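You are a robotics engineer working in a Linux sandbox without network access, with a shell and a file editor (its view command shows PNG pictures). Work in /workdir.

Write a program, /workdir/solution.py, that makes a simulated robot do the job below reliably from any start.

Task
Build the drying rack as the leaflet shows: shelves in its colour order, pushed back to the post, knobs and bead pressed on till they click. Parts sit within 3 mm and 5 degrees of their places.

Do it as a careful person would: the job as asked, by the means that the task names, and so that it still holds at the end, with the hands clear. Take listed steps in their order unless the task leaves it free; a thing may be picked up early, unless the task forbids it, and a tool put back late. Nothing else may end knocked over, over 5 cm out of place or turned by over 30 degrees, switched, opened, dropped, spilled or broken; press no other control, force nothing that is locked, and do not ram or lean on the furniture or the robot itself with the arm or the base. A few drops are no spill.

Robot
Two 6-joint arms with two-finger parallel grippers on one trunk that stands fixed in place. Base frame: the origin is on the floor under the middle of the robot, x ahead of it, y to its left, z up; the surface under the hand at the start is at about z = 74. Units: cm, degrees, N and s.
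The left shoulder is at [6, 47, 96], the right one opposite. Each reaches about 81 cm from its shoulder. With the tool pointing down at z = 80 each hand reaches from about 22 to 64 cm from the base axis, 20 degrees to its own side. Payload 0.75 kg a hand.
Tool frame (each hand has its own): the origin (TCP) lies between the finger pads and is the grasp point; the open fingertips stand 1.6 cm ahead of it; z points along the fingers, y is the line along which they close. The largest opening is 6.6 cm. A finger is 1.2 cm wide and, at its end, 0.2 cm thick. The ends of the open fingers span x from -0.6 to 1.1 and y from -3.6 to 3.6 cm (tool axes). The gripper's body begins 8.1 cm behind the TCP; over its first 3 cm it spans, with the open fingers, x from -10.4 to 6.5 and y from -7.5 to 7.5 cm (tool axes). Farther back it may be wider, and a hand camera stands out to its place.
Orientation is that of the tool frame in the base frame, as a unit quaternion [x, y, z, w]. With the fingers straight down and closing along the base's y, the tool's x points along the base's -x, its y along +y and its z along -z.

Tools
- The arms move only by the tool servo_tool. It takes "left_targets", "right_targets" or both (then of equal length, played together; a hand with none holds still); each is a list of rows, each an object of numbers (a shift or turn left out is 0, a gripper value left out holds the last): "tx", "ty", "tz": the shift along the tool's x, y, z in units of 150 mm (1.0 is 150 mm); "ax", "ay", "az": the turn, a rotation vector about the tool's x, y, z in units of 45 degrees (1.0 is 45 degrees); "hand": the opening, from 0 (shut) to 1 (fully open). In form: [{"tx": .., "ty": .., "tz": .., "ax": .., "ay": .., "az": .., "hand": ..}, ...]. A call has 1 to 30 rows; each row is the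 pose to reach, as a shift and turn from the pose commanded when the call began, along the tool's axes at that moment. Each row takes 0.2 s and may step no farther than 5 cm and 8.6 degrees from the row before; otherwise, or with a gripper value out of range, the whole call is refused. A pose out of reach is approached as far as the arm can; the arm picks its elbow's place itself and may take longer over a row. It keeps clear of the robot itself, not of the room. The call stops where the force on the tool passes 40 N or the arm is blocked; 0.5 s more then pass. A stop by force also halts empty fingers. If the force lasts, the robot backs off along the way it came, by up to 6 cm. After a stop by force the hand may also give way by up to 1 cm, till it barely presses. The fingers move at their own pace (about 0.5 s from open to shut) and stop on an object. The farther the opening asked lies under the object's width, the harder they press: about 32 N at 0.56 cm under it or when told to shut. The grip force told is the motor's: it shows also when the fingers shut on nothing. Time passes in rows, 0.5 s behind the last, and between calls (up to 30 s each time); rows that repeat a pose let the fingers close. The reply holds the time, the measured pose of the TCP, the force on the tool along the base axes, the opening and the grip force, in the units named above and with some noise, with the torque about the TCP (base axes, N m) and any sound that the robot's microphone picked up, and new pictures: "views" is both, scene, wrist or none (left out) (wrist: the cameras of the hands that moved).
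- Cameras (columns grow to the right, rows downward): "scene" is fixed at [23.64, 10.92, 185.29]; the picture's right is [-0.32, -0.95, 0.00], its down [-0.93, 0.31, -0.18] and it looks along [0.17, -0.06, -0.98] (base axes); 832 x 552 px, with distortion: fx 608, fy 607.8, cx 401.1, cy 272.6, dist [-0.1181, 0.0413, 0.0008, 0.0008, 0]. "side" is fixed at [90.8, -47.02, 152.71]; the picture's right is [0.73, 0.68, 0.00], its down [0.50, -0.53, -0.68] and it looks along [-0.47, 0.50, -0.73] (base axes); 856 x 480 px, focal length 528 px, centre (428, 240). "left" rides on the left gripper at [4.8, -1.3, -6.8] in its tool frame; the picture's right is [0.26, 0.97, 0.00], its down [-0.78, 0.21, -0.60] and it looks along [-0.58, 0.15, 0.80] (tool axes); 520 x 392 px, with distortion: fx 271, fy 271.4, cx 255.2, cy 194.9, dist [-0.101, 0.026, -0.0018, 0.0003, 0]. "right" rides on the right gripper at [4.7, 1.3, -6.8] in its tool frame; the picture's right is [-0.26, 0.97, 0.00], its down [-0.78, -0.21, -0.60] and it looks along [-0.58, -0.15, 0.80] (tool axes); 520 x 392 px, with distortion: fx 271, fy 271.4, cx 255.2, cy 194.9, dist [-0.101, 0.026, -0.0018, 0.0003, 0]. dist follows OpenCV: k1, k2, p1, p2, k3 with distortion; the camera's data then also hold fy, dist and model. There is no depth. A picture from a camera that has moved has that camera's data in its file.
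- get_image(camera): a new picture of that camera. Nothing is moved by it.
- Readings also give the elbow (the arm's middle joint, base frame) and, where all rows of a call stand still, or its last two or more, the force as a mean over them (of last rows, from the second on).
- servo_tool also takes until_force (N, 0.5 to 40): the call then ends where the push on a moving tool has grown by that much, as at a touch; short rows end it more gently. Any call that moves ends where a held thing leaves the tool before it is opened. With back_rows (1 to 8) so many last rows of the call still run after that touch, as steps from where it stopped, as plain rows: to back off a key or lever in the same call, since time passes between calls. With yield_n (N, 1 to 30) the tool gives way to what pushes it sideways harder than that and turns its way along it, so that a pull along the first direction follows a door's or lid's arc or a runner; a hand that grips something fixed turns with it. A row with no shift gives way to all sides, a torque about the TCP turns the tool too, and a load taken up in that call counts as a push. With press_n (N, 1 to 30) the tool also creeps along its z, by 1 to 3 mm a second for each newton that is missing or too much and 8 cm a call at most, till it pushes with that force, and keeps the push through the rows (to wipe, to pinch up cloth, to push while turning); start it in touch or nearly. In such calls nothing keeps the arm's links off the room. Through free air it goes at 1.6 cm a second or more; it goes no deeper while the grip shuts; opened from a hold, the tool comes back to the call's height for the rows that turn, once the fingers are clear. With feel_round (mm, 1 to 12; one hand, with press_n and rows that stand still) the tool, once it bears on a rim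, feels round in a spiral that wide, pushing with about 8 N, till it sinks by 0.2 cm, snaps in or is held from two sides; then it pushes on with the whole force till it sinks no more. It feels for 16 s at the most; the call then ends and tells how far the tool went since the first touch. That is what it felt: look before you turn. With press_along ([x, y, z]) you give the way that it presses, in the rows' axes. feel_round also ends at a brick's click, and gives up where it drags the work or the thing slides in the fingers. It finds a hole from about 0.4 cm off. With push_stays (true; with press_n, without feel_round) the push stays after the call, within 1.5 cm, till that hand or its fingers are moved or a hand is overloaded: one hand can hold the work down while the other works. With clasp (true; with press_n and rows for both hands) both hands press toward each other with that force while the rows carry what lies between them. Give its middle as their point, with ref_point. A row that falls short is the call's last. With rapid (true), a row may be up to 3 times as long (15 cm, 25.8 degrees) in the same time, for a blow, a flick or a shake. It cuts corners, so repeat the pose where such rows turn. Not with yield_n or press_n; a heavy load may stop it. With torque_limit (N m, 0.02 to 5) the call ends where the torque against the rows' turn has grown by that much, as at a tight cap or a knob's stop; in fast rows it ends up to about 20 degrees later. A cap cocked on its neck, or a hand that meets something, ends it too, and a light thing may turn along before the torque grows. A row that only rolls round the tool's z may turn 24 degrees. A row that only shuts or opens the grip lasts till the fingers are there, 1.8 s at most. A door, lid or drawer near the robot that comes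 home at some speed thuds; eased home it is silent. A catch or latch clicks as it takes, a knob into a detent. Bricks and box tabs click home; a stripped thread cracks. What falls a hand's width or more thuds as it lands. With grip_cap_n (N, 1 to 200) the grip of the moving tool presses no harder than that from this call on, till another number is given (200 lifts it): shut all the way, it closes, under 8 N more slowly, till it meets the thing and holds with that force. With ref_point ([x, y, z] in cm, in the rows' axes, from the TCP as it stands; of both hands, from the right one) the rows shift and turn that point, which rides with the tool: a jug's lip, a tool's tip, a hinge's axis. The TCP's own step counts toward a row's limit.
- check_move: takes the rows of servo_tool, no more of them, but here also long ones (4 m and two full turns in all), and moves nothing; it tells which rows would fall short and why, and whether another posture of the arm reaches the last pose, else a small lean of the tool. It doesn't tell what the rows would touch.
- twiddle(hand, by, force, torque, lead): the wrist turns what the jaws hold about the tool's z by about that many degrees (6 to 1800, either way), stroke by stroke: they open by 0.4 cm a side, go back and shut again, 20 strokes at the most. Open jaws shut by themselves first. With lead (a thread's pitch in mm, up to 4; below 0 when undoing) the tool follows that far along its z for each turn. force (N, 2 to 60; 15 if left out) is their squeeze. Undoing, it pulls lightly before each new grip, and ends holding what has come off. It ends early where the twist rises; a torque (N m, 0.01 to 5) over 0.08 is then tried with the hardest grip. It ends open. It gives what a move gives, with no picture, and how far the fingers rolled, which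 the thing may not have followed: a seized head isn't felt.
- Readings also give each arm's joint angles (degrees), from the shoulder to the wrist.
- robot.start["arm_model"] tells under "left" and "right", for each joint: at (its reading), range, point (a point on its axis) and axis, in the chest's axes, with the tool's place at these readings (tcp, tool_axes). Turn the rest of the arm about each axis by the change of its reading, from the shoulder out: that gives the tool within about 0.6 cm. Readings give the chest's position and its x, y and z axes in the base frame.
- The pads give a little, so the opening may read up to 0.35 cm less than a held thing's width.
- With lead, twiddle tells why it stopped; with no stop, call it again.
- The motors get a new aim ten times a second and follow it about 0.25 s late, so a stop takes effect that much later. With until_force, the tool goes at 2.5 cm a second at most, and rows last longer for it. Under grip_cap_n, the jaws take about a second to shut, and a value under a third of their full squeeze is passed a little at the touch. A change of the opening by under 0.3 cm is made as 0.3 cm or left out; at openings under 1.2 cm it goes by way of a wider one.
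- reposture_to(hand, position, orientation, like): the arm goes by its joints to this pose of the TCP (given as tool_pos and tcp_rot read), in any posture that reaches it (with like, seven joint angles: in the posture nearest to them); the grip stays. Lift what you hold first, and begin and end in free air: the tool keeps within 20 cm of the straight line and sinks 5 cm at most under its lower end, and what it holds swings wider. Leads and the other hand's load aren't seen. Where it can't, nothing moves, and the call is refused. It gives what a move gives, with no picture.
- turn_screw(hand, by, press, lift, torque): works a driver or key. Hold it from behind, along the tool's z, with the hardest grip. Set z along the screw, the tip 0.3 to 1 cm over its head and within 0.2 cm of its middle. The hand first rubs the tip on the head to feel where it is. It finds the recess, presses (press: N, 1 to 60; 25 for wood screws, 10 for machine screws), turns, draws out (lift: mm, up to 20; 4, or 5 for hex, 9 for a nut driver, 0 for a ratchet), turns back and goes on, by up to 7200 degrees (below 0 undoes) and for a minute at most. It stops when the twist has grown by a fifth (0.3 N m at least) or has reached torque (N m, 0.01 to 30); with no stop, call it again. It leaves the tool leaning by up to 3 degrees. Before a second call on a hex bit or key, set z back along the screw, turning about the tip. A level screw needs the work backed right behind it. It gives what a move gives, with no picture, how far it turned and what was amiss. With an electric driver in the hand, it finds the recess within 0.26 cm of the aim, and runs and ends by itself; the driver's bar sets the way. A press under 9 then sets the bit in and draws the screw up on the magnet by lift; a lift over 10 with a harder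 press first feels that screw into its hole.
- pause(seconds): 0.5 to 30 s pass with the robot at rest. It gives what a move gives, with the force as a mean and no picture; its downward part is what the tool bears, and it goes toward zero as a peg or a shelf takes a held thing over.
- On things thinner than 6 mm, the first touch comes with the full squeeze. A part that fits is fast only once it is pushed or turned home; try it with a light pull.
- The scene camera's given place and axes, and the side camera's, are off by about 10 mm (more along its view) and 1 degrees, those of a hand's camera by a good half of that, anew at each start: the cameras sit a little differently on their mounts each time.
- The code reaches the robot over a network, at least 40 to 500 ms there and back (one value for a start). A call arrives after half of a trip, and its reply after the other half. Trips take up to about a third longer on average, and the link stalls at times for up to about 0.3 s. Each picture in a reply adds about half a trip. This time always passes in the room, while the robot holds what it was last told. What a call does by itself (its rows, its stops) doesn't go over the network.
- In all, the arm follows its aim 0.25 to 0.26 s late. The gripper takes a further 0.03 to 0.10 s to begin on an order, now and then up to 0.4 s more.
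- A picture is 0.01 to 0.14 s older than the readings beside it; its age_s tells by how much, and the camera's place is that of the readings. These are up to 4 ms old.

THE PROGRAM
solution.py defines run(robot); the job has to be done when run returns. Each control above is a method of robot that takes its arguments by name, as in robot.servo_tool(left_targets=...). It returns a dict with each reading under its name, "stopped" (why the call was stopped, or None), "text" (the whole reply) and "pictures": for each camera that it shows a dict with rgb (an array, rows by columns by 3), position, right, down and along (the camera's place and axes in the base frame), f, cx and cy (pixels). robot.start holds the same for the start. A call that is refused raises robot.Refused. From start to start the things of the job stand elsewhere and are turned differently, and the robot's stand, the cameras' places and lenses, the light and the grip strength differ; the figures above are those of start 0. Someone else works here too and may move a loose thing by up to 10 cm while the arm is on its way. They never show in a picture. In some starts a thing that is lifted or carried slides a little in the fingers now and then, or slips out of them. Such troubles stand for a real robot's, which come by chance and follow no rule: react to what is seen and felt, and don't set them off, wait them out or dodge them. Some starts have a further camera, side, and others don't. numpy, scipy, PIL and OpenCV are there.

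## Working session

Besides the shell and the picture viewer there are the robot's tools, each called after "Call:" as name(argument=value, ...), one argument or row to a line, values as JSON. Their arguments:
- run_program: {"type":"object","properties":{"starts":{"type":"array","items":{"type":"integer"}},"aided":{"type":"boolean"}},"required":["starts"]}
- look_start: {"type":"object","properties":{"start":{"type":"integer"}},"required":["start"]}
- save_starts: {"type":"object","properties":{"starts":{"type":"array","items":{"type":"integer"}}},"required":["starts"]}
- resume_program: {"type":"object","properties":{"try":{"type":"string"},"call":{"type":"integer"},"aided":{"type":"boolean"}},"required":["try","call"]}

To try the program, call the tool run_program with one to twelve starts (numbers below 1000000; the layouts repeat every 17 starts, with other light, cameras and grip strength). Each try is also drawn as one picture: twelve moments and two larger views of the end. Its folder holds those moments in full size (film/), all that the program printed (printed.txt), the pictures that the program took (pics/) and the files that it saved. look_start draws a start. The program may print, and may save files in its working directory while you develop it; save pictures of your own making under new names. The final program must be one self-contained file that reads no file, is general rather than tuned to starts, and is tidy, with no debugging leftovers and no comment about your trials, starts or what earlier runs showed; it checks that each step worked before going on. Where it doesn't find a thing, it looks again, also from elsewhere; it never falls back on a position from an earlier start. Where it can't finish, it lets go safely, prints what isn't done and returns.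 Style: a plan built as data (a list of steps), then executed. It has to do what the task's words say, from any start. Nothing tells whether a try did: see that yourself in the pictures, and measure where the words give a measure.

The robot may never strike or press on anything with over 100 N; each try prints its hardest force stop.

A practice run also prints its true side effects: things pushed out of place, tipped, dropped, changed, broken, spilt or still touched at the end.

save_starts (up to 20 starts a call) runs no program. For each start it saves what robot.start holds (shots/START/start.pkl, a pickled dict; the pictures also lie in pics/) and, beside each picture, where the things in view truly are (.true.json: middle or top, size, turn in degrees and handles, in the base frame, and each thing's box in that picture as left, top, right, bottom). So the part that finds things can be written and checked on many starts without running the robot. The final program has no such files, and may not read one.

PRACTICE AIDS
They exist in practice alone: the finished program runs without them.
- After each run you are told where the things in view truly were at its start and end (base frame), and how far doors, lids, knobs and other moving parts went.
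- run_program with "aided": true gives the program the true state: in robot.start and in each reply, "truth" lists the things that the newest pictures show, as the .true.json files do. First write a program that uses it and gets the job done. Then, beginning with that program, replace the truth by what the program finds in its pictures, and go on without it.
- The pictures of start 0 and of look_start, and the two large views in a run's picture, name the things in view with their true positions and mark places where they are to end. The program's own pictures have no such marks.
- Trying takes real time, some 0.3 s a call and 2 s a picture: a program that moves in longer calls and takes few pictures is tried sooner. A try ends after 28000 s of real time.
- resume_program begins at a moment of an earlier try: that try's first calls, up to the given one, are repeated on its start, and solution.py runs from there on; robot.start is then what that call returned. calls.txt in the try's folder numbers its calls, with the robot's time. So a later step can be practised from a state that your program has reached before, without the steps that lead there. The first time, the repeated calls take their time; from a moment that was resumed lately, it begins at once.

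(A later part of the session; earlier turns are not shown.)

```bash
cd /workdir; for s in 15 9; do echo == $s; awk '/STEP post/{f=1} f' runs/021_start$s/log.txt | cut -c1-190 | head -70; done
```

```text
== 15
 122  197.8 STEP post
 122  197.8   note choice post left cost 4.5 grip 23 stops 2
 124  203.6   see left post sup 0.83 n 107 far 16 sur 1 [ 0.08 -0.01  0.06  0.09  0.02  0.  ]
 127  207.7   miss take [-0.04  0.08 -0.02]
 128  208.7   note grip post 1.06 for 1.19, force 32.7
 130  210.5   see left post sup 0.89 n 112 far 12 sur 1 [-0.01 -0.02  0.04  0.18  0.03  0.02]
 133  218.3   see left base sup 0.58 n 619 far 18 sur 2 [ 0.18  0.02  0.09 -0.04  0.38  0.19]
 133  218.3   see left post sup 0.87 n 112 far 12 sur 6 [ 0.05  0.05  0.21 -0.32  0.13  0.29]
 133  218.3   nose  4.60 [ 0.13  0.08 -0.  ] [ 0.29 -0.15  0.  ] [-11.4, 10.6, -2.8] base [44.06 -0.44 75.89] [-0.54  0.13 -3.02]
 133  218.3   note peck post 1.8 [0 0]
 135  221.2   see left base sup 0.64 n 559 far 18 sur 3 [-0.01 -0.02  0.03  0.42  0.07  0.16]
 135  221.2   see left post sup 0.85 n 112 far 12 sur 2 [ 0.04  0.01  0.11 -0.11  0.11  0.2 ]
 135  221.2   nose  2.38 [ 0.11  0.14 -0.  ] [ 0.17 -0.27 -0.15] [13.0, -13.0, 1.4] base [44.05 -0.44 75.88] [-0.5   0.13 -3.04]
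 136  223.3   nose  1.89 [ 0.23  0.21 -0.  ] [ 0.4  -0.48  0.42] [12.9, -11.8, 3.0] base [44.05 -0.44 75.88] [-0.5   0.13 -3.04]
 136  223.3   note peck post 1.8 [0 0]
 138  226.4   see left base sup 0.63 n 560 far 18 sur 2 [-0.01  0.01  0.04  0.35 -0.03  0.15]
 138  226.4   see left post sup 0.86 n 111 far 12 sur 1 [-0.03 -0.03 -0.01  0.17 -0.01 -0.06]
 138  226.4   nose  2.45 [ 0.1   0.02 -0.  ] [ 0.07 -0.47  0.28] [15.2, -13.1, 0.3] base [44.06 -0.46 75.88] [-0.48  0.12 -3.09]
 139  228.9   nose  1.89 [ 0.2  0.3 -0. ] [ 0.7  -0.55  0.18] [12.7, -11.9, 2.9] base [44.06 -0.46 75.88] [-0.48  0.12 -3.09]
 139  228.9   note peck post 1.8 [0 0]
 141  231.9   see left base sup 0.62 n 584 far 18 sur 0 [ 0.01 -0.02 -0.    0.17  0.02  0.07]
 141  231.9   see left post sup 0.86 n 112 far 12 sur 0 [ 0.   -0.01 -0.01  0.07  0.03  0.03]
 141  231.9   nose  3.19 [0.19 0.21 0.  ] [ 0.25 -0.48  0.56] [11.7, -10.4, 1.4] base [44.06 -0.46 75.88] [-0.47  0.12 -3.1 ]
 143  235.0   see left base sup 0.65 n 557 far 18 sur 1 [-0.01 -0.01  0.01  0.31 -0.    0.13]
 143  235.0   see left post sup 0.84 n 112 far 12 sur 0 [ 0.02 -0.02 -0.03  0.16  0.07  0.08]
 143  235.0   nose  2.53 [ 0.07  0.1  -0.  ] [ 0.27 -0.34  0.32] [14.9, -13.2, 1.0] base [44.06 -0.46 75.88] [-0.45  0.12 -3.14]
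 144  237.7   nose  1.87 [ 0.43  0.2  -0.  ] [ 0.52 -0.69 -0.05] [12.7, -10.4, 0.8] base [44.06 -0.46 75.88] [-0.45  0.12 -3.14]
 144  237.7   note peck post 1.8 [0.11 0.  ]
 146  240.7   see left base sup 0.63 n 561 far 18 sur 1 [ 0.   -0.02  0.01  0.25 -0.06  0.08]
 146  240.7   see left post sup 0.86 n 112 far 12 sur 1 [ 0.03 -0.02 -0.04  0.2   0.1   0.12]
 146  240.7   nose  2.59 [ 0.15  0.02 -0.  ] [ 0.01 -0.56  0.12] [14.3, -13.3, 1.5] base [44.06 -0.46 75.88] [-0.44  0.12 -3.18]
 148  243.8   see left base sup 0.64 n 558 far 18 sur 1 [ 0.03 -0.01  0.01  0.24 -0.01  0.1 ]
 148  243.8   see left post sup 0.85 n 112 far 12 sur 0 [ 0.02 -0.01 -0.01  0.1   0.06  0.08]
 148  243.8   nose  2.53 [-0.03  0.1   0.  ] [ 0.25 -0.3  -0.02] [15.1, -13.5, 0.1] base [44.07 -0.46 75.88] [-0.42  0.12 -3.2 ]
 149  246.4   nose  1.87 [ 0.1   0.12 -0.  ] [ 0.33 -0.36  0.04] [13.1, -12.2, 3.2] base [44.07 -0.46 75.88] [-0.42  0.12 -3.2 ]
 149  246.4   note peck post 1.8 [-0.05  0.1 ]
 151  249.5   see left base sup 0.64 n 572 far 18 sur 2 [ 0.   -0.03  0.04  0.27 -0.01  0.07]
 151  249.5   see left post sup 0.86 n 112 far 12 sur 2 [-0.02 -0.04 -0.1   0.3   0.   -0.07]
 151  249.5   nose  2.91 [ 0.14  0.18 -0.  ] [ 0.06 -0.24  0.22] [12.6, -10.3, 1.6] base [44.08 -0.47 75.87] [-0.41  0.12 -3.22]
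 152  252.7   nose  1.87 [ 0.22  0.24 -0.  ] [ 0.46 -0.37 -0.25] [-2.0, 1.2, -2.5] base [44.08 -0.47 75.87] [-0.41  0.12 -3.22]
 152  252.7   note peck post 1.8 [-0.06 -0.1 ]
 154  255.7   see left base sup 0.64 n 560 far 18 sur 1 [-0.01  0.01  0.    0.21 -0.07  0.02]
 154  255.7   see left post sup 0.86 n 112 far 12 sur 1 [ 0.03 -0.02 -0.08  0.22  0.08  0.11]
 154  255.7   nose  2.68 [ 0.05 -0.02  0.  ] [ 0.    0.01 -0.  ] [13.5, -12.3, 1.0] base [44.08 -0.48 75.87] [-0.4   0.13 -3.25]
 155  258.2   nose  1.85 [0.54 0.31 0.  ] [ 0.74 -0.84  0.04] [6.1, -5.9, 11.1] base [44.08 -0.48 75.87] [-0.4   0.13 -3.25]
 155  258.2   note peck post 1.8 [0.06 0.1 ]
 157  261.1   see left base sup 0.65 n 565 far 18 sur 1 [ 0.01 -0.02 -0.    0.25 -0.04  0.05]
 157  261.1   see left post sup 0.87 n 112 far 12 sur 6 [ 0.06  0.08  0.03 -0.47  0.01  0.16]
 157  261.1   nose  2.57 [-0.01  0.26  0.  ] [ 0.43 -0.46  0.1 ] [13.9, -11.6, -0.1] base [44.09 -0.48 75.87] [-0.38  0.13 -3.27]
 158  263.7   nose  1.88 [ 0.18  0.36 -0.  ] [ 0.46 -0.6   0.2 ] [12.3, -11.7, 2.2] base [44.09 -0.48 75.87] [-0.38  0.13 -3.27]
 158  263.7   note peck post 1.8 [-0.11  0.  ]
 160  266.8   see left base sup 0.65 n 565 far 18 sur 1 [ 0.01 -0.03  0.01  0.22 -0.05  0.11]
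 160  266.8   see left post sup 0.87 n 113 far 12 sur 2 [-0.01  0.05 -0.02 -0.3  -0.08 -0.07]
 160  266.8   nose  2.40 [0.12 0.08 0.  ] [ 0.18 -0.48  0.33] [9.8, -9.4, -0.8] base [44.09 -0.48 75.87] [-0.36  0.13 -3.31]
 161  269.3   nose  2.12 [ 0.32  0.28 -0.  ] [ 0.54 -0.59  0.01] [10.5, -9.6, 1.0] base [44.09 -0.48 75.87] [-0.36  0.13 -3.31]
 162  271.5   nose  1.88 [0.34 0.29 0.  ] [ 0.62 -0.67  0.09] [13.3, -12.0, 3.4] base [44.09 -0.48 75.87] [-0.36  0.13 -3.31]
 162  271.5   note peck post 1.8 [ 0.06 -0.1 ]
 164  274.5   see left base sup 0.64 n 559 far 18 sur 0 [-0.   -0.01  0.02  0.15 -0.1   0.05]
 164  274.5   see left post sup 0.84 n 112 far 12 sur 2 [-0.01  0.03 -0.05 -0.19 -0.07 -0.07]
 164  274.5   nose  2.58 [ 0.01 -0.05  0.  ] [ 0.09 -0.36  0.12] [11.1, -10.6, 0.0] base [44.1  -0.49 75.87] [-0.35  0.14 -3.36]
 165  277.1   nose  1.89 [0.19 0.14 0.  ] [ 0.46 -0.55  0.08] [13.2, -11.8, 2.6] base [44.1  -0.49 75.87] [-0.35  0.14 -3.36]
 165  277.1   note peck post 1.8 [0.2 0. ]
 167  280.2   see left base sup 0.63 n 559 far 18 sur 2 [ 0.01  0.04  0.02  0.18 -0.04  0.02]
 167  280.2   see left post sup 0.86 n 113 far 12 sur 2 [ 0.    0.03 -0.07 -0.1  -0.03 -0.03]
 167  280.2   nose  2.51 [-0.11 -0.03 -0.  ] [-0.03 -0.25 -0.14] [7.8, -9.4, 0.0] base [44.12 -0.51 75.87] [-0.34  0.14 -3.36]
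 168  282.8   nose  1.87 [0.1  0.23 0.  ] [ 0.59 -0.68  0.41] [13.1, -11.8, 3.8] base [44.12 -0.51 75.87] [-0.34  0.14 -3.36]
 168  282.8   note peck post 1.8 [-0.1   0.17]
 170  285.9   see left base sup 0.65 n 581 far 18 sur 3 [ 0.02 -0.05  0.03  0.34  0.04  0.13]
 170  285.9   see left post sup 0.87 n 112 far 12 sur 6 [ 0.   -0.01 -0.2   0.24  0.   -0.05]
 170  285.9   nose  2.52 [0.06 0.26 0.  ] [ 0.04 -0.03  0.23] [11.2, -10.1, 1.2] base [44.12 -0.51 75.86] [-0.32  0.14 -3.38]
== 9
 103  174.2 STEP post
 103  174.2   note choice post left cost 3.2 grip 7 stops 2
 105  179.8   see left post sup 0.77 n 114 far 16 sur 4 [ 0.01  0.01  0.01  0.26 -0.27 -0.56]
 108  183.8   miss take [-0.1   0.01 -0.01]
 109  184.8   note grip post 1.04 for 1.19, force 29.6
 111  186.6   see left post sup 0.94 n 110 far 12 sur 4 [-0.12 -0.04 -0.09  0.88 -0.13 -0.43]
 113  187.8   see left post sup 0.94 n 112 far 12 sur 2 [ 0.   -0.04 -0.04  0.45  0.04 -0.02]
 116  195.3   see left base sup 0.67 n 565 far 18 sur 4 [ 0.08 -0.14  0.09  0.07 -0.1   0.05]
 116  195.3   see left post sup 0.85 n 111 far 12 sur 12 [ 0.02  0.04  0.21 -0.09  0.02  0.06]
 117  195.3   see right base sup 0.59 n 590 far 16 sur 2 [ 0.07  0.02  0.08 -0.18 -0.08  0.43]
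 117  195.3   see right post sup 0.83 n 102 far 24 sur 4 [ 0.04  0.04  0.05  0.09 -0.03  0.25]
 117  195.3   nose  4.75 [ 0.26  0.3  -0.  ] [ 0.31 -0.28 -0.32] [-10.3, 10.3, -1.6] base [43.23 -0.24 75.99] [-0.02 -0.04  0.04]
 117  195.3   note peck post 1.8 [0 0]
 119  198.6   see left base sup 0.68 n 523 far 18 sur 2 [-0.01 -0.04  0.06  0.24 -0.05  0.08]
 119  198.6   see left post sup 0.91 n 111 far 12 sur 2 [ 0.01  0.02  0.08 -0.06  0.02  0.04]
 120  198.6   see right base sup 0.59 n 590 far 16 sur 0 [ 0.01 -0.    0.   -0.06 -0.03  0.09]
 120  198.6   see right post sup 0.88 n 108 far 24 sur 6 [ 0.04  0.04  0.06  0.12 -0.03  0.24]
 120  198.6   nose  2.32 [-0.06 -0.04 -0.  ] [-0.04  0.22 -0.28] [1.8, -1.9, 3.1] base [43.24 -0.25 75.98] [ 0.   -0.04  0.  ]
 121  201.6   nose  1.85 [ 0.54  0.18 -0.  ] [ 0.45 -0.98  0.03] [7.6, -7.9, 10.6] base [43.24 -0.25 75.98] [ 0.   -0.04  0.  ]
 121  201.6   note peck post 1.8 [0 0]
 123  204.6   see left base sup 0.67 n 502 far 17 sur 1 [-0.01 -0.02  0.03 -0.1  -0.19 -0.18]
 123  204.6   see left post sup 0.86 n 114 far 12 sur 14 [ 0.12 -0.01 -0.2   0.48  0.3   0.43]
 124  204.6   see right base sup 0.60 n 582 far 16 sur 0 [ 0.02 -0.01  0.02 -0.06  0.01  0.09]
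 124  204.6   see right post sup 0.85 n 107 far 24 sur 79 [ 0.69  0.09 -0.1   0.68 -0.25  2.85]
 124  204.6   nose  1.75 [-0.91  0.18 -0.  ] [0.68 3.73 0.37] [3.3, -2.7, 5.7] base [43.26 -0.24 75.98] [-0.01 -0.03  0.  ]
 126  208.5   see left base sup 0.66 n 520 far 17 sur 1 [-0.04 -0.02  0.05 -0.04 -0.25 -0.1 ]
 126  208.5   see left post sup 0.91 n 110 far 11 sur 3 [-0.21  0.06 -0.24  0.82 -0.31 -0.76]
 127  208.5   see right base sup 0.58 n 580 far 16 sur 0 [ 0.01  0.    0.01 -0.07  0.07  0.08]
 127  208.5   see right post sup 0.84 n 110 far 24 sur 37 [ 0.47  0.06 -0.07  0.64 -0.12  1.83]
 127  208.5   nose  1.75 [-0.79 -0.27  0.  ] [-0.56  2.96  0.02] [6.0, -4.7, 3.1] base [43.26 -0.25 75.98] [-0.01 -0.03 -0.03]
 129  212.4   see left base sup 0.67 n 540 far 16 sur 1 [-0.02 -0.04  0.04 -0.01 -0.18 -0.06]
 129  212.4   see left post sup 0.93 n 111 far 11 sur 3 [-0.32  0.04 -0.2   0.98 -0.39 -1.22]
 130  212.4   see right base sup 0.58 n 588 far 16 sur 0 [ 0.    0.    0.01 -0.07  0.06  0.07]
 130  212.4   see right post sup 0.83 n 109 far 24 sur 19 [ 0.29  0.08  0.    0.38 -0.07  1.09]
 130  212.4   nose  2.18 [-0.39 -0.53  0.  ] [-2.11  1.59 -0.03] [2.8, -3.7, 2.7] base [43.26 -0.25 75.98] [-0.01 -0.02 -0.05]
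 131  215.4   nose  1.85 [0.61 0.05 0.  ] [ 0.15 -0.85  0.44] [7.5, -6.7, 11.0] base [43.26 -0.25 75.98] [-0.01 -0.02 -0.05]
 131  215.4   note peck post 1.8 [0 0]
 133  218.4   see left base sup 0.69 n 560 far 16 sur 0 [-0.   -0.02  0.02 -0.04 -0.12 -0.06]
 133  218.4   see left post sup 0.88 n 115 far 11 sur 9 [ 0.06  0.03 -0.18  0.01 -0.06  0.35]
 134  218.4   see right base sup 0.58 n 587 far 16 sur 0 [ 0.01  0.01  0.01 -0.09  0.04  0.05]
 134  218.4   see right post sup 0.86 n 108 far 24 sur 87 [ 0.78  0.14 -0.12  0.83 -0.56  3.15]
 134  218.4   nose  2.65 [-1.02  0.2   0.  ] [ 0.66  3.87 -0.16] [1.7, -1.4, 1.8] base [43.27 -0.25 75.98] [-0.01 -0.02 -0.06]
 136  222.1   see left base sup 0.68 n 540 far 15 sur 5 [ 0.05 -0.02  0.01  0.23 -0.46 -0.08]
 136  222.1   see left post sup 0.89 n 99 far 10 sur 3 [-0.32  0.01 -0.11  0.77 -0.3  -1.19]
 137  222.1   see right base sup 0.58 n 583 far 16 sur 1 [-0.    0.01 -0.02 -0.08  0.11  0.05]
 137  222.1   see right post sup 0.85 n 110 far 24 sur 8 [ 0.04 -0.06 -0.    0.15  0.04  0.07]
 137  222.1   nose  2.02 [-0.2  -0.55 -0.  ] [-1.65  0.7   0.03] [3.7, -4.7, 1.8] base [43.3  -0.24 75.98] [-0.   -0.   -0.15]
 139  225.9   see left base sup 0.71 n 539 far 15 sur 1 [-0.06 -0.04  0.01 -0.01 -0.04 -0.05]
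 139  225.9   see left post sup 0.89 n 91 far 10 sur 0 [0.01 0.02 0.01 0.05 0.   0.05]
 140  225.9   see right base sup 0.58 n 588 far 16 sur 0 [-0.    0.    0.01 -0.08  0.07  0.04]
 140  225.9   see right post sup 0.82 n 107 far 24 sur 6 [ 0.02  0.02  0.06  0.07 -0.03  0.02]
 140  225.9   nose  2.10 [-0.2  -0.15 -0.  ] [-0.15  0.36 -0.05] [-1.8, 0.3, 0.7] base [43.28 -0.25 75.98] [-0.01 -0.01 -0.14]
 141  228.5   nose  1.92 [ 0.12  0.18 -0.  ] [ 0.42 -0.41  0.25] [2.2, -1.1, 4.5] base [43.28 -0.25 75.98] [-0.01 -0.01 -0.14]
 142  230.3   nose  1.60 [ 0.04  0.04 -0.  ] [ 0.16 -0.15  0.16] [0.5, -1.1, 2.1] base [43.28 -0.25 75.98] [-0.01 -0.01 -0.14]
 143  232.1   nose  1.57 [ 0.1   0.03 -0.  ] [ 0.16 -0.24 -0.09] [0.0, 0.8, 3.3] base [43.28 -0.25 75.98] [-0.01 -0.01 -0.14]
 143  232.1   note peck post 1.8 [0.11 0.  ]
 145  235.2   see left base sup 0.68 n 546 far 15 sur 1 [ 0.01 -0.03 -0.02  0.04 -0.16 -0.09]
 145  235.2   see left post sup 0.89 n 101 far 10 sur 1 [0.07 0.02 0.02 0.02 0.   0.31]
 146  235.2   see right base sup 0.58 n 596 far 17 sur 1 [-0.02  0.    0.01 -0.04  0.04  0.06]
 146  235.2   see right post sup 0.84 n 108 far 24 sur 6 [ 0.04  0.03  0.05  0.09 -0.03  0.1 ]
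 146  235.2   nose  2.26 [-0.08 -0.06 -0.  ] [-0.05  0.07  0.26] [3.4, -2.2, 2.0] base [43.28 -0.25 75.97] [-0.    0.   -0.14]
 147  237.7   nose  1.87 [0.06 0.11 0.  ] [ 0.46 -0.38  0.12] [-1.0, -0.3, 3.8] base [43.28 -0.25 75.97] [-0.    0.   -0.14]
 147  237.7   note peck post 1.8 [-0.05  0.1 ]
 149  240.7   see left base sup 0.71 n 561 far 15 sur 1 [-0.01 -0.04  0.02 -0.03  0.06 -0.05]
 149  240.7   see left post sup 0.90 n 107 far 11 sur 0 [0.03 0.01 0.01 0.06 0.02 0.12]
 150  240.7   see right base sup 0.57 n 592 far 16 sur 0 [-0.01  0.    0.   -0.07 -0.01  0.03]
 150  240.7   see right post sup 0.89 n 105 far 24 sur 6 [ 0.01  0.    0.04  0.11  0.01 -0.04]
 150  240.7   nose  2.46 [ 0.01  0.13 -0.  ] [0.16 0.   0.25] [3.5, -1.8, 1.9] base [43.28 -0.25 75.97] [-0.   0.  -0.1]
 151  243.4   nose  1.93 [0.15 0.23 0.  ] [ 0.41 -0.3  -0.1 ] [-0.5, -0.4, 4.2] base [43.28 -0.25 75.97] [-0.   0.  -0.1]
 152  245.2   nose  1.93 [ 0.25  0.25 -0.  ] [ 0.36 -0.49  0.13] [0.8, 0.7, 4.8] base [43.28 -0.25 75.97] [-0.   0.  -0.1]
```

```bash
cd /workdir; for s in 15 9 0 6; do echo == $s; grep -E "STEP|peck|TROUBLE|seat |choice|!" runs/021_start$s/log.txt | awk '{ $2=""; print }' | cut -c1-110 | sed 's/note //' | awk '/peck/{n++; next} {if(n) print "   pecks",n; n=0; print}'; done
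```

```text
== 15
0  STEP survey
9  STEP base
23  STEP left panel
23  choice left panel left cost 0.1 grip 13 stops 2
   pecks 2
68  seat left panel [-0.04 0.07 0.26 0.21 0.07 0.06]
77  seat left panel [-0.12 0.06 -0.08 -0.15 0.97 0.6 ]
77  STEP right panel
77  choice right panel right cost 0.1 grip 13 stops 2
   pecks 4
122  seat right panel [-0.13 0.05 -0.07 0.2 0.53 -0.06]
122  STEP post
122  choice post left cost 4.5 grip 23 stops 2
   pecks 15
183  TROUBLE the post does not go in
== 9
0  STEP survey
9  STEP base
20  ! servo_tool stopped in row 1 (right hand): the force on the tool passed its limit at 40 N (the readings a
37  STEP left panel
37  choice left panel left cost 0.1 grip 13 stops 2
   pecks 1
71  seat left panel [ 0.03 -0. 0.02 -0.22 -0.31 -0.04]
71  STEP right panel
71  choice right panel right cost 0.1 grip 13 stops 2
   pecks 1
103  seat right panel [-0.07 0. 0.05 -0.18 0.07 -0.07]
103  STEP post
103  choice post left cost 3.2 grip 7 stops 2
   pecks 15
209  TROUBLE the post does not go in
== 0
0  STEP survey
9  STEP base
26  STEP left panel
26  choice left panel left cost 0.0 grip 11 stops 2
   pecks 2
68  seat left panel [ 0.02 0.03 0.06 -0.39 -0.1 0.09]
68  STEP right panel
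68  choice right panel right cost 0.2 grip 15 stops 2
   pecks 2
117  seat right panel [-0.04 -0.04 0.07 -0.38 0.15 0.07]
117  STEP post
117  choice post left cost 0.2 grip 5 stops 2
   pecks 15
193  TROUBLE the post does not go in
== 6
0  STEP survey
9  STEP base
18  ! servo_tool stopped in row 1 (right hand): the force on the tool passed its limit at 40 N (the readings a
33  STEP left panel
33  choice left panel left cost 0.7 grip 16 stops 2
   pecks 9
119  seat left panel [ 0.08 -0.05 -0.01 -0.27 0.01 0.04]
119  STEP right panel
119  choice right panel right cost 0.0 grip 11 stops 2
   pecks 1
153  seat right panel [-0.04 0.01 0.04 -0.32 0.33 -0.26]
153  STEP post
153  choice post right cost 2.9 grip 27 stops 2
   pecks 6
214  seat post [ 0.05 0.05 0.02 -0.28 -0.08 0.19]
214  STEP yoke
214  choice yoke right cost 0.1 grip 10 stops 2
   pecks 1
253  seat yoke [0.03 0.07 0.1 0.19 0.09 0.18]
253  STEP rod
253  choice rod left cost 2.1 grip 3 stops 2
   pecks 13
427  seat rod [-0.76 0. -0.04 0.49 0.46 0.11]
436  seat rod [-0.11 -0. -0.06 0.68 0.6 -0.01]
436  STEP bead
436  choice bead right cost 0.7 grip 6 stops 2
   pecks 4
504  ! servo_tool None {'heard': 'thud'}
506  seat bead [ 0.27 0.93 -15.94 1.39 -1.37 -0.77]
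509  seat rod [-1.03 0.36 1.6 -2.41 10.86 -3.18]
518  seat rod [-0.1 0.36 1.6 -2.41 10.86 -3.18]
518  STEP blue shelf
518  choice blue shelf left cost 0.8 grip 10 stops 2
   pecks 9
620  TROUBLE out of the left arm's reach
```

```bash
cd /workdir; awk '/STEP rod/{f=1} f' runs/021_start6/log.txt | grep -v " see " | cut -c1-170 | sed 's/base \[.*//' | head -150
```

```text
 253  381.3 STEP rod
 253  381.3   note choice rod left cost 2.1 grip 3 stops 2
 260  392.4   miss take [-0.04 -0.03  0.08]
 261  393.5   note grip rod 2.04 for 2.11, force 30.0
 269  402.9   nose 17.16 [ 0.   -0.45 -0.68] [-0.6   0.4  -0.15] [3.5, -1.4, -2.9] 
 269  402.9   note peck rod 14.7 [0 0]
 272  405.9   nose 15.41 [ 0.   -0.16 -0.57] [1.09 0.45 0.15] [6.8, -3.0, 0.1] 
 275  409.1   nose 15.50 [ 0.   -0.15 -0.28] [0.92 0.1  0.02] [-0.4, 0.9, -0.5] 
 278  412.1   nose 15.42 [0.   0.16 0.14] [ 1.67 -0.27 -0.24] [6.7, -4.3, 1.0] 
 279  414.5   nose 14.24 [ 0.   -0.09 -0.11] [ 1.72  0.4  -0.06] [3.5, -1.5, 0.4] 
 281  414.5   nose 14.01 [ 0.    0.44 -0.28] [ 2.43  0.18 -0.58] [3.5, -1.5, 0.4] 
 282  417.1   nose 13.32 [0.   0.14 0.03] [0.78 0.21 0.33] [-4.7, 4.4, -3.7] 
 284  417.1   nose 13.64 [ 0.    0.29 -0.  ] [0.84 0.35 0.59] [-4.7, 4.4, -3.7] 
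 284  417.1   note peck rod 14.7 [0 0]
 287  420.6   nose 14.96 [ 0.    0.41 -0.09] [-0.37  0.4  -0.62] [1.2, -0.2, -0.7] 
 290  423.9   nose 15.17 [0.   0.2  0.25] [ 0.62 -0.06  0.32] [-9.7, 5.6, -1.3] 
 293  426.9   nose 15.31 [0.   0.3  0.01] [ 0.74 -0.19 -0.28] [0.2, 1.0, 0.6] 
 294  429.4   nose 14.15 [ 0.    0.05 -0.07] [0.62 0.24 0.06] [2.1, -0.7, 1.4] 
 296  429.4   nose 14.33 [ 0.    0.21 -0.05] [ 0.79 -0.01 -0.01] [2.1, -0.7, 1.4] 
 297  432.0   nose 13.54 [ 0.    0.13 -0.17] [1.12 0.46 0.23] [-1.4, 4.5, -1.0] 
 298  433.8   nose 13.50 [ 0.    0.16 -0.21] [1.08 0.59 0.4 ] [-3.7, 5.8, -0.5] 
 298  433.8   note peck rod 14.7 [0 0]
 301  436.8   nose 15.13 [ 0.   -0.23 -0.07] [-1.01 -0.25  0.2 ] [2.0, -0.5, 1.1] 
 304  439.9   nose 15.51 [ 0.   -1.07  0.22] [-1.47 -0.31  1.25] [-5.3, 4.2, -0.6] 
 307  443.5   nose 15.26 [ 0.   -0.18  0.08] [ 0.09 -0.12 -0.41] [-8.9, 5.2, -1.2] 
 308  446.0   nose 14.10 [0.   0.11 0.16] [ 1.38 -0.21  0.  ] [4.3, -2.5, 2.4] 
 310  446.0   nose 14.09 [0.   0.26 0.1 ] [ 1.48 -0.07 -0.15] [4.3, -2.5, 2.4] 
 311  448.4   nose 13.20 [0.   0.06 0.05] [1.39 0.14 0.12] [2.1, -1.0, 1.0] 
 313  448.4   nose 13.68 [0.   0.28 0.04] [ 1.76 -0.14 -0.82] [2.1, -1.0, 1.0] 
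 313  448.4   note peck rod 14.7 [0.11 0.  ]
 316  452.2   nose 14.83 [ 0.    0.36 -0.03] [ 0.51 -0.85 -1.1 ] [-8.5, 5.5, -0.8] 
 319  456.1   nose 15.32 [ 0.   -0.21 -0.08] [-0.05 -0.71 -0.  ] [-7.5, 3.8, -1.5] 
 320  458.5   nose 14.25 [ 0.   -0.05 -0.13] [ 1.81  0.19 -0.06] [2.6, -0.9, 1.4] 
 322  458.5   nose 14.71 [ 0.   -0.28 -0.09] [1.43 0.56 1.22] [2.6, -0.9, 1.4] 
 322  458.5   note peck rod 14.7 [-0.05  0.1 ]
 325  462.3   nose 14.89 [0.   0.38 0.08] [ 0.55  0.3  -0.02] [-9.4, 5.3, -2.4] 
 328  465.6   nose 15.31 [0.   0.35 0.2 ] [-0.44 -0.15  0.38] [3.2, -2.0, 2.7] 
 331  468.7   nose 15.18 [0.   0.26 0.63] [-0.21 -0.51  0.13] [3.0, -2.2, 2.5] 
 332  471.0   nose 14.00 [0.   0.16 0.11] [0.86 0.12 0.12] [2.5, -1.8, 1.1] 
 334  471.0   nose 14.61 [0.   0.25 0.17] [ 1.   -0.11 -0.02] [2.5, -1.8, 1.1] 
 334  471.0   note peck rod 14.7 [-0.06 -0.1 ]
 337  474.2   nose 14.77 [ 0.   -0.52  0.19] [-1.32  0.    0.97] [-1.9, 2.3, 0.2] 
 340  477.4   nose 15.20 [ 0.   -0.11  0.08] [ 0.78  0.03 -0.28] [-0.1, 0.7, 0.1] 
 341  479.7   nose 14.11 [ 0.   -0.07  0.15] [ 1.49  0.17 -0.08] [-1.3, 1.0, 0.3] 
 343  479.7   nose 14.06 [0.   0.26 0.1 ] [ 1.99  0.29 -0.37] [-1.3, 1.0, 0.3] 
 344  482.2   nose 13.24 [ 0.   -0.09  0.09] [0.92 0.16 0.24] [-0.4, 0.8, 0.5] 
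 346  482.2   nose 13.94 [ 0.   -0.2   0.03] [ 0.39 -0.35  0.4 ] [-0.4, 0.8, 0.5] 
 346  482.2   note peck rod 14.7 [0.06 0.1 ]
 349  485.6   nose 14.71 [ 0.   -0.14 -0.07] [ 0.64  0.19 -0.24] [-1.2, 1.3, 1.5] 
 352  488.8   nose 15.12 [ 0.    0.45 -0.08] [ 1.25 -0.09 -0.96] [-4.9, 3.1, -1.7] 
 355  491.9   nose 15.06 [ 0.    0.49 -0.04] [-0.6  -0.3  -0.84] [4.1, -1.2, 1.4] 
 356  494.9   nose 13.98 [ 0.    0.15 -0.67] [-0.41  0.27  0.03] [-7.8, 4.9, -1.8] 
 358  494.9   nose 14.50 [ 0.    0.22 -0.62] [-0.37  0.12  0.37] [-7.8, 4.9, -1.8] 
 358  494.9   note peck rod 14.7 [-0.11  0.  ]
 361  498.5   nose 14.99 [0.   0.04 0.17] [ 0.19 -0.47 -0.61] [-9.1, 6.1, -1.3] 
 362  501.1   nose 14.24 [ 0.   -0.1  -0.09] [ 0.09  0.37 -0.08] [-4.1, 3.6, -0.6] 
 364  501.1   nose 14.66 [ 0.   -0.87  0.11] [-0.55  0.92  1.99] [-4.1, 3.6, -0.6] 
 364  501.1   note peck rod 14.7 [ 0.06 -0.1 ]
 367  504.7   nose 14.51 [ 0.    0.02 -0.1 ] [ 0.26  0.03 -0.28] [-9.6, 6.2, -2.6] 
 370  507.9   nose 15.36 [ 0.   -0.14 -0.04] [-1.19 -0.1  -0.35] [-1.1, 0.6, 0.1] 
 371  510.2   nose 14.02 [ 0.   -0.16 -0.02] [-0.58 -0.04 -0.01] [-0.9, 2.3, 0.8] 
 373  510.2   nose 14.02 [ 0.   -0.14 -0.05] [-0.63  0.03 -0.02] [-0.9, 2.3, 0.8] 
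 374  512.8   nose 13.13 [ 0.   -0.02 -0.06] [0.1  0.08 0.22] [1.5, 0.5, 0.9] 
 376  512.8   nose 13.36 [ 0.   -0.03 -0.02] [ 0.15 -0.13  0.08] [1.5, 0.5, 0.9] 
 377  516.1   nose  8.56 [ 0.    0.13 -0.05] [0.35 0.01 0.24] [-9.7, 8.2, -2.1] 
 379  516.1   nose  8.74 [ 0.    0.09 -0.04] [ 0.33 -0.18  0.18] [-9.7, 8.2, -2.1] 
 380  519.4   nose  4.14 [ 0.    0.09 -0.04] [0.33 0.16 0.1 ] [-8.2, 8.8, -2.3] 
 382  519.4   nose  3.74 [0.   0.08 0.06] [ 0.38 -0.31  0.03] [-8.2, 8.8, -2.3] 
 382  519.4   note peck rod 2.5 [0 0]
 385  522.1   nose  2.84 [ 0.   -0.02  0.01] [ 1.72  0.34 -0.27] [3.7, -2.6, 2.3] 
 386  524.6   nose  1.94 [ 0.    0.16 -0.05] [-0.02  0.23  0.06] [-11.4, 10.9, -1.8] 
 388  524.6   nose  0.77 [ 0.   -0.65  0.25] [-0.47 -0.12 -0.1 ] [-11.4, 10.9, -1.8] 
 389  527.3   nose  0.74 [ 0.   -0.11  0.31] [ 1.6   0.2  -0.44] [3.8, -4.0, 4.6] 
 391  527.3   nose  2.27 [ 0.   -0.27  0.21] [ 2.94 -0.27  1.39] [3.8, -4.0, 4.6] 
 391  527.3   note peck rod 2.5 [0 0]
 394  531.3   nose  3.02 [0.   0.04 0.53] [ 2.11 -2.86 -0.99] [-14.4, 11.7, -2.9] 
 397  534.8   nose  3.43 [0.   0.09 0.14] [-1.48 -1.35 -3.2 ] [-13.6, 12.6, -4.7] 
 398  538.2   nose  2.28 [ 0.    0.13 -0.45] [-0.28  0.55  0.24] [-12.9, 15.1, -5.1] 
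 399  540.0   nose  2.05 [ 0.    0.2  -0.24] [0.17 0.52 0.12] [7.4, -6.1, 6.7] 
 401  540.0   nose  2.36 [ 0.    0.53 -0.94] [-1.33  4.29  2.36] [7.4, -6.1, 6.7] 
 401  540.0   note peck rod 2.5 [0 0]
 404  543.5   nose  2.50 [0.   0.13 0.13] [ 0.15 -0.46  0.19] [-9.7, 10.1, -3.5] 
 407  547.1   nose  2.74 [0.   0.04 0.33] [-0.54 -1.39 -0.29] [-11.1, 10.7, -3.2] 
 410  550.6   nose  3.14 [0.   0.01 0.18] [-0.06 -0.59 -1.  ] [-11.2, 10.9, -3.9] 
 411  553.0   nose  2.24 [0.   0.11 0.18] [0.75 0.09 0.02] [-7.8, 10.2, -2.4] 
 412  554.8   nose  2.07 [0.   0.14 0.21] [ 1.18  0.07 -0.02] [2.8, -1.8, 0.8] 
 414  554.8   nose  2.92 [0.   0.23 0.17] [ 0.86 -0.63  0.62] [2.8, -1.8, 0.8] 
 414  554.8   note peck rod 2.5 [0.11 0.  ]
 417  557.8   nose  2.88 [ 0.    0.02 -0.07] [ 0.75  0.17 -0.49] [5.3, -5.4, 2.5] 
 418  560.2   nose  1.89 [ 0.    0.04 -0.13] [0.18 0.17 0.06] [-10.1, 11.4, -2.9] 
 420  560.2   nose  1.33 [ 0.   -0.04 -0.12] [ 0.27  0.54 -0.24] [-10.1, 11.4, -2.9] 
 421  562.7   nose  0.71 [ 0.    0.   -0.03] [ 0.85 -0.04  0.03] [5.2, -5.5, 4.3] 
 423  562.7   nose  0.79 [ 0.   -0.01 -0.02] [ 0.83  0.   -0.04] [5.2, -5.5, 4.3] 
 427  566.8   seat rod [-0.76  0.   -0.04  0.49  0.46  0.11]
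 433  575.3   miss poke [-0.13 -0.06  0.04]
 436  578.5   seat rod [-0.11 -0.   -0.06  0.68  0.6  -0.01]
 436  578.5 STEP bead
 436  578.5   note choice bead right cost 0.7 grip 6 stops 2
 442  589.7   miss take [-0.15  0.02  0.05]
 444  591.7   note grip bead 2.07 for 2.20, force 29.3
 450  599.4   nose  3.83 [ 0.06 -0.43  0.  ] [0.42 0.64 0.61] [7.2, 2.7, -0.5] 
 453  602.8   nose  1.39 [-0.11  0.02  0.  ] [0.7  0.28 0.23] [-5.2, -4.4, -1.4] 
 460  613.6   miss take [ 0.1  -0.02 -0.16]
 462  615.7   note grip rod 2.04 for 2.11, force 29.5
 462  615.7   note peck bead 1.0 [0 0]
 464  618.1   nose  1.66 [0.21 1.53 0.  ] [-7.22  0.18  1.04] [-4.5, -3.2, -0.1] 
 466  620.9   nose  1.72 [-0.08 -0.32  0.  ] [ 1.22 -0.1   1.02] [-5.2, -3.2, -1.0] 
 468  623.7   nose  1.64 [-0.06  0.18  0.  ] [-2.85  0.39  1.87] [-5.1, -3.2, -2.0] 
 469  626.0   nose  1.25 [-0.26  0.01  0.  ] [-0.35 -0.52  0.28] [-8.7, -9.4, 2.6] 
 470  627.8   nose  1.10 [-0.02  0.1   0.  ] [-0.31 -0.6   4.12] [-9.7, -11.1, 0.9] 
 470  627.8   note peck bead 1.0 [0 0]
 472  630.4   nose  1.23 [ 0.82 -0.53  0.  ] [5.75 2.96 4.32] [-5.6, -6.4, -1.1] 
 474  633.5   nose  1.33 [0.06 0.11 0.  ] [-2.78  0.17  2.73] [-4.1, -3.5, -0.8] 
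 475  635.7   nose  1.21 [0.1  0.23 0.  ] [ 0.01 -0.74  3.76] [-0.6, -8.0, 0.4] 
 476  637.5   nose  1.05 [ 0.07 -0.24  0.  ] [-0.57 -0.11  0.19] [-10.8, -10.9, -1.1] 
 476  637.5   note peck bead 1.0 [0 0]
 478  640.6   nose  1.30 [ 0.46 -0.7   0.  ] [3.2  2.66 0.04] [-7.8, -6.0, -1.8] 
 480  643.9   nose  1.37 [0.11 0.01 0.  ] [-0.69  0.62 -0.37] [-7.7, -5.0, -1.4] 
 481  646.1   nose  0.93 [-0.07  0.16  0.  ] [-0.32 -0.39  1.15] [-6.1, -7.1, -1.7] 
 481  646.1   note peck bead 1.0 [0.11 0.  ]
 483  649.1   nose  1.37 [0.25 0.06 0.  ] [-0.94  0.02  0.47] [-8.1, -5.5, -2.0] 
 485  652.2   nose  1.90 [ 0.01 -1.03  0.  ] [-3.41  2.12 -0.02] [-6.8, -4.1, -1.2] 
 487  655.4   nose  1.57 [-0.16  0.23  0.  ] [-0.22 -0.12  0.22] [-6.3, -3.8, -1.4] 
 488  657.6   nose  0.72 [0.05 0.26 0.  ] [-0.06 -0.39  0.14] [-7.5, -7.0, -0.5] 
 489  657.6   nose  0.76 [0.07 0.31 0.  ] [ 0.25 -0.8   0.16] [-7.5, -7.0, -0.5] 
 490  659.3   press 2 short 0.12 ('right', ([ 0.11,  0.3 ,  0.29,  0.23, -0.48,  0.04]), [-3.0, -2.5, -4.4]) ('left', ([-0.18, -0.22,  0.03, -0.15,  0.21,  0.  ]), [-2.0,
 491  660.7   press 4 short 0.11 ('right', ([ 0.05,  0.  ,  0.18,  0.23, -1.21, -0.69]), [5.0, -1.7, 3.1]) ('left', ([-0.11, -0.16, -0.07, -0.3 , -0.09, -0.12]), [14.2, -
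 492  662.1   press 6 short 0.05 ('right', ([ 0.21,  0.23,  0.25, -0.09,  0.39,  0.16]), [-9.1, -10.7, 2.1]) ('left', ([-0.02,  0.12, -0.06,  0.67, -0.15, -0.07]), [-6.4,
 493  663.6   press 8 short -0.01 ('right', ([ 0.17, -0.02,  0.19,  0.44, -0.49, -0.66]), [2.5, -9.7, 5.1]) ('left', ([ 0.04,  0.11, -0.07, -0.04, -0.1 , -0.23]), [9.3, 7
 494  665.0   press 10 short -0.27 ('right', ([0.39, 0.19, 0.35, 0.02, 0.08, 0.57]), [-13.0, -18.7, 3.6]) ('left', ([ 0.1 ,  0.21, -0.08,  0.45,  0.06,  0.12]), [-8.3, 21
 495  666.4   press 12 short -0.91 ('right', ([ 0.27,  0.23,  0.33,  0.32, -1.48, -0.72]), [4.5, -11.0, 5.5]) ('left', ([ 0.04, -0.03, -0.08,  0.03, -0.3 , -0.05]), [8.5,
 496  667.8   press 14 short -1.83 ('right', ([ 0.25,  0.52,  0.42,  0.1 , -0.17,  0.49]), [-10.0, -22.0, 3.3]) ('left', ([-0.18, -0.24, -0.11, -0.04, -0.29, -0.22]), [14
 497  669.2   press 16 short -6.70 ('right', ([-0.42,  2.29,  0.37,  1.47,  0.52,  0.83]), [-1.7, -1.0, 1.4]) ('left', ([-2.71, -2.33,  0.12, -0.54,  1.14, -2.41]), [-4.7
 498  670.6   press 18.5 short -8.10 ('right', ([-0.06,  2.38,  0.35,  1.05,  0.49,  0.7 ]), [-6.4, -5.2, -1.3]) ('left', ([-1.92, -1.68,  0.  , -0.67,  0.34, -2.22]), [1
 499  672.0   press 21 short -10.30 ('right', ([ 0.36,  2.51,  0.66,  0.72, -0.36,  0.69]), [-7.2, -6.6, -2.7]) ('left', ([-1.51, -1.41, -0.09, -0.56,  0.42, -1.61]), [-9
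 500  673.5   press 23.5 short -12.64 ('right', ([ 0.34,  2.8 ,  0.67,  0.31, -0.31,  0.35]), [-7.4, -6.6, -2.2]) ('left', ([-1.12, -1.05, -0.02, -0.52,  0.19, -1.51]), [
 501  674.9   press 26 short -15.61 ('right', ([ 0.48,  3.07,  0.75,  0.83, -0.28,  0.34]), [-9.1, -7.6, -2.6]) ('left', ([-0.69, -1.02,  0.11, -0.49, -0.16, -0.9 ]), [-5
 502  676.3   press 28 short -17.32 ('right', ([ 1.01,  2.63,  0.98,  0.25,  0.26, -0.08]), [-14.7, -17.9, -1.9]) ('left', ([ 0.16, -0.  ,  0.17,  0.16,  0.56, -0.08]), [
 504  679.3    ! servo_tool None {'heard': 'thud'}
 506  681.3   seat bead [  0.27   0.93 -15.94   1.39  -1.37  -0.77]
 509  684.7   seat rod [-1.03  0.36  1.6  -2.41 10.86 -3.18]
 515  693.4   miss poke [-0.02  0.02  0.1 ]
 518  696.5   seat rod [-0.1   0.36  1.6  -2.41 10.86 -3.18]
 518  696.5 STEP blue shelf
 518  696.5   note choice blue shelf left cost 0.8 grip 10 stops 2
 526  709.5   miss take [0.02 0.03 0.  ]
 527  711.1   note grip blue shelf 3.29 for 3.38, force 30.7
 532  724.5   nose 14.45 [ 0.16 -0.    8.91] [-0.61  0.13 -0.03] [0.1, -1.9, 1.6] 
 534  726.9   nose 12.84 [-0.19 -0.    1.57] [-0.52  0.03  0.12] [0.1, -2.4, 2.3] 
 534  726.9   note peck blue shelf 11.4 [0 0]
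```

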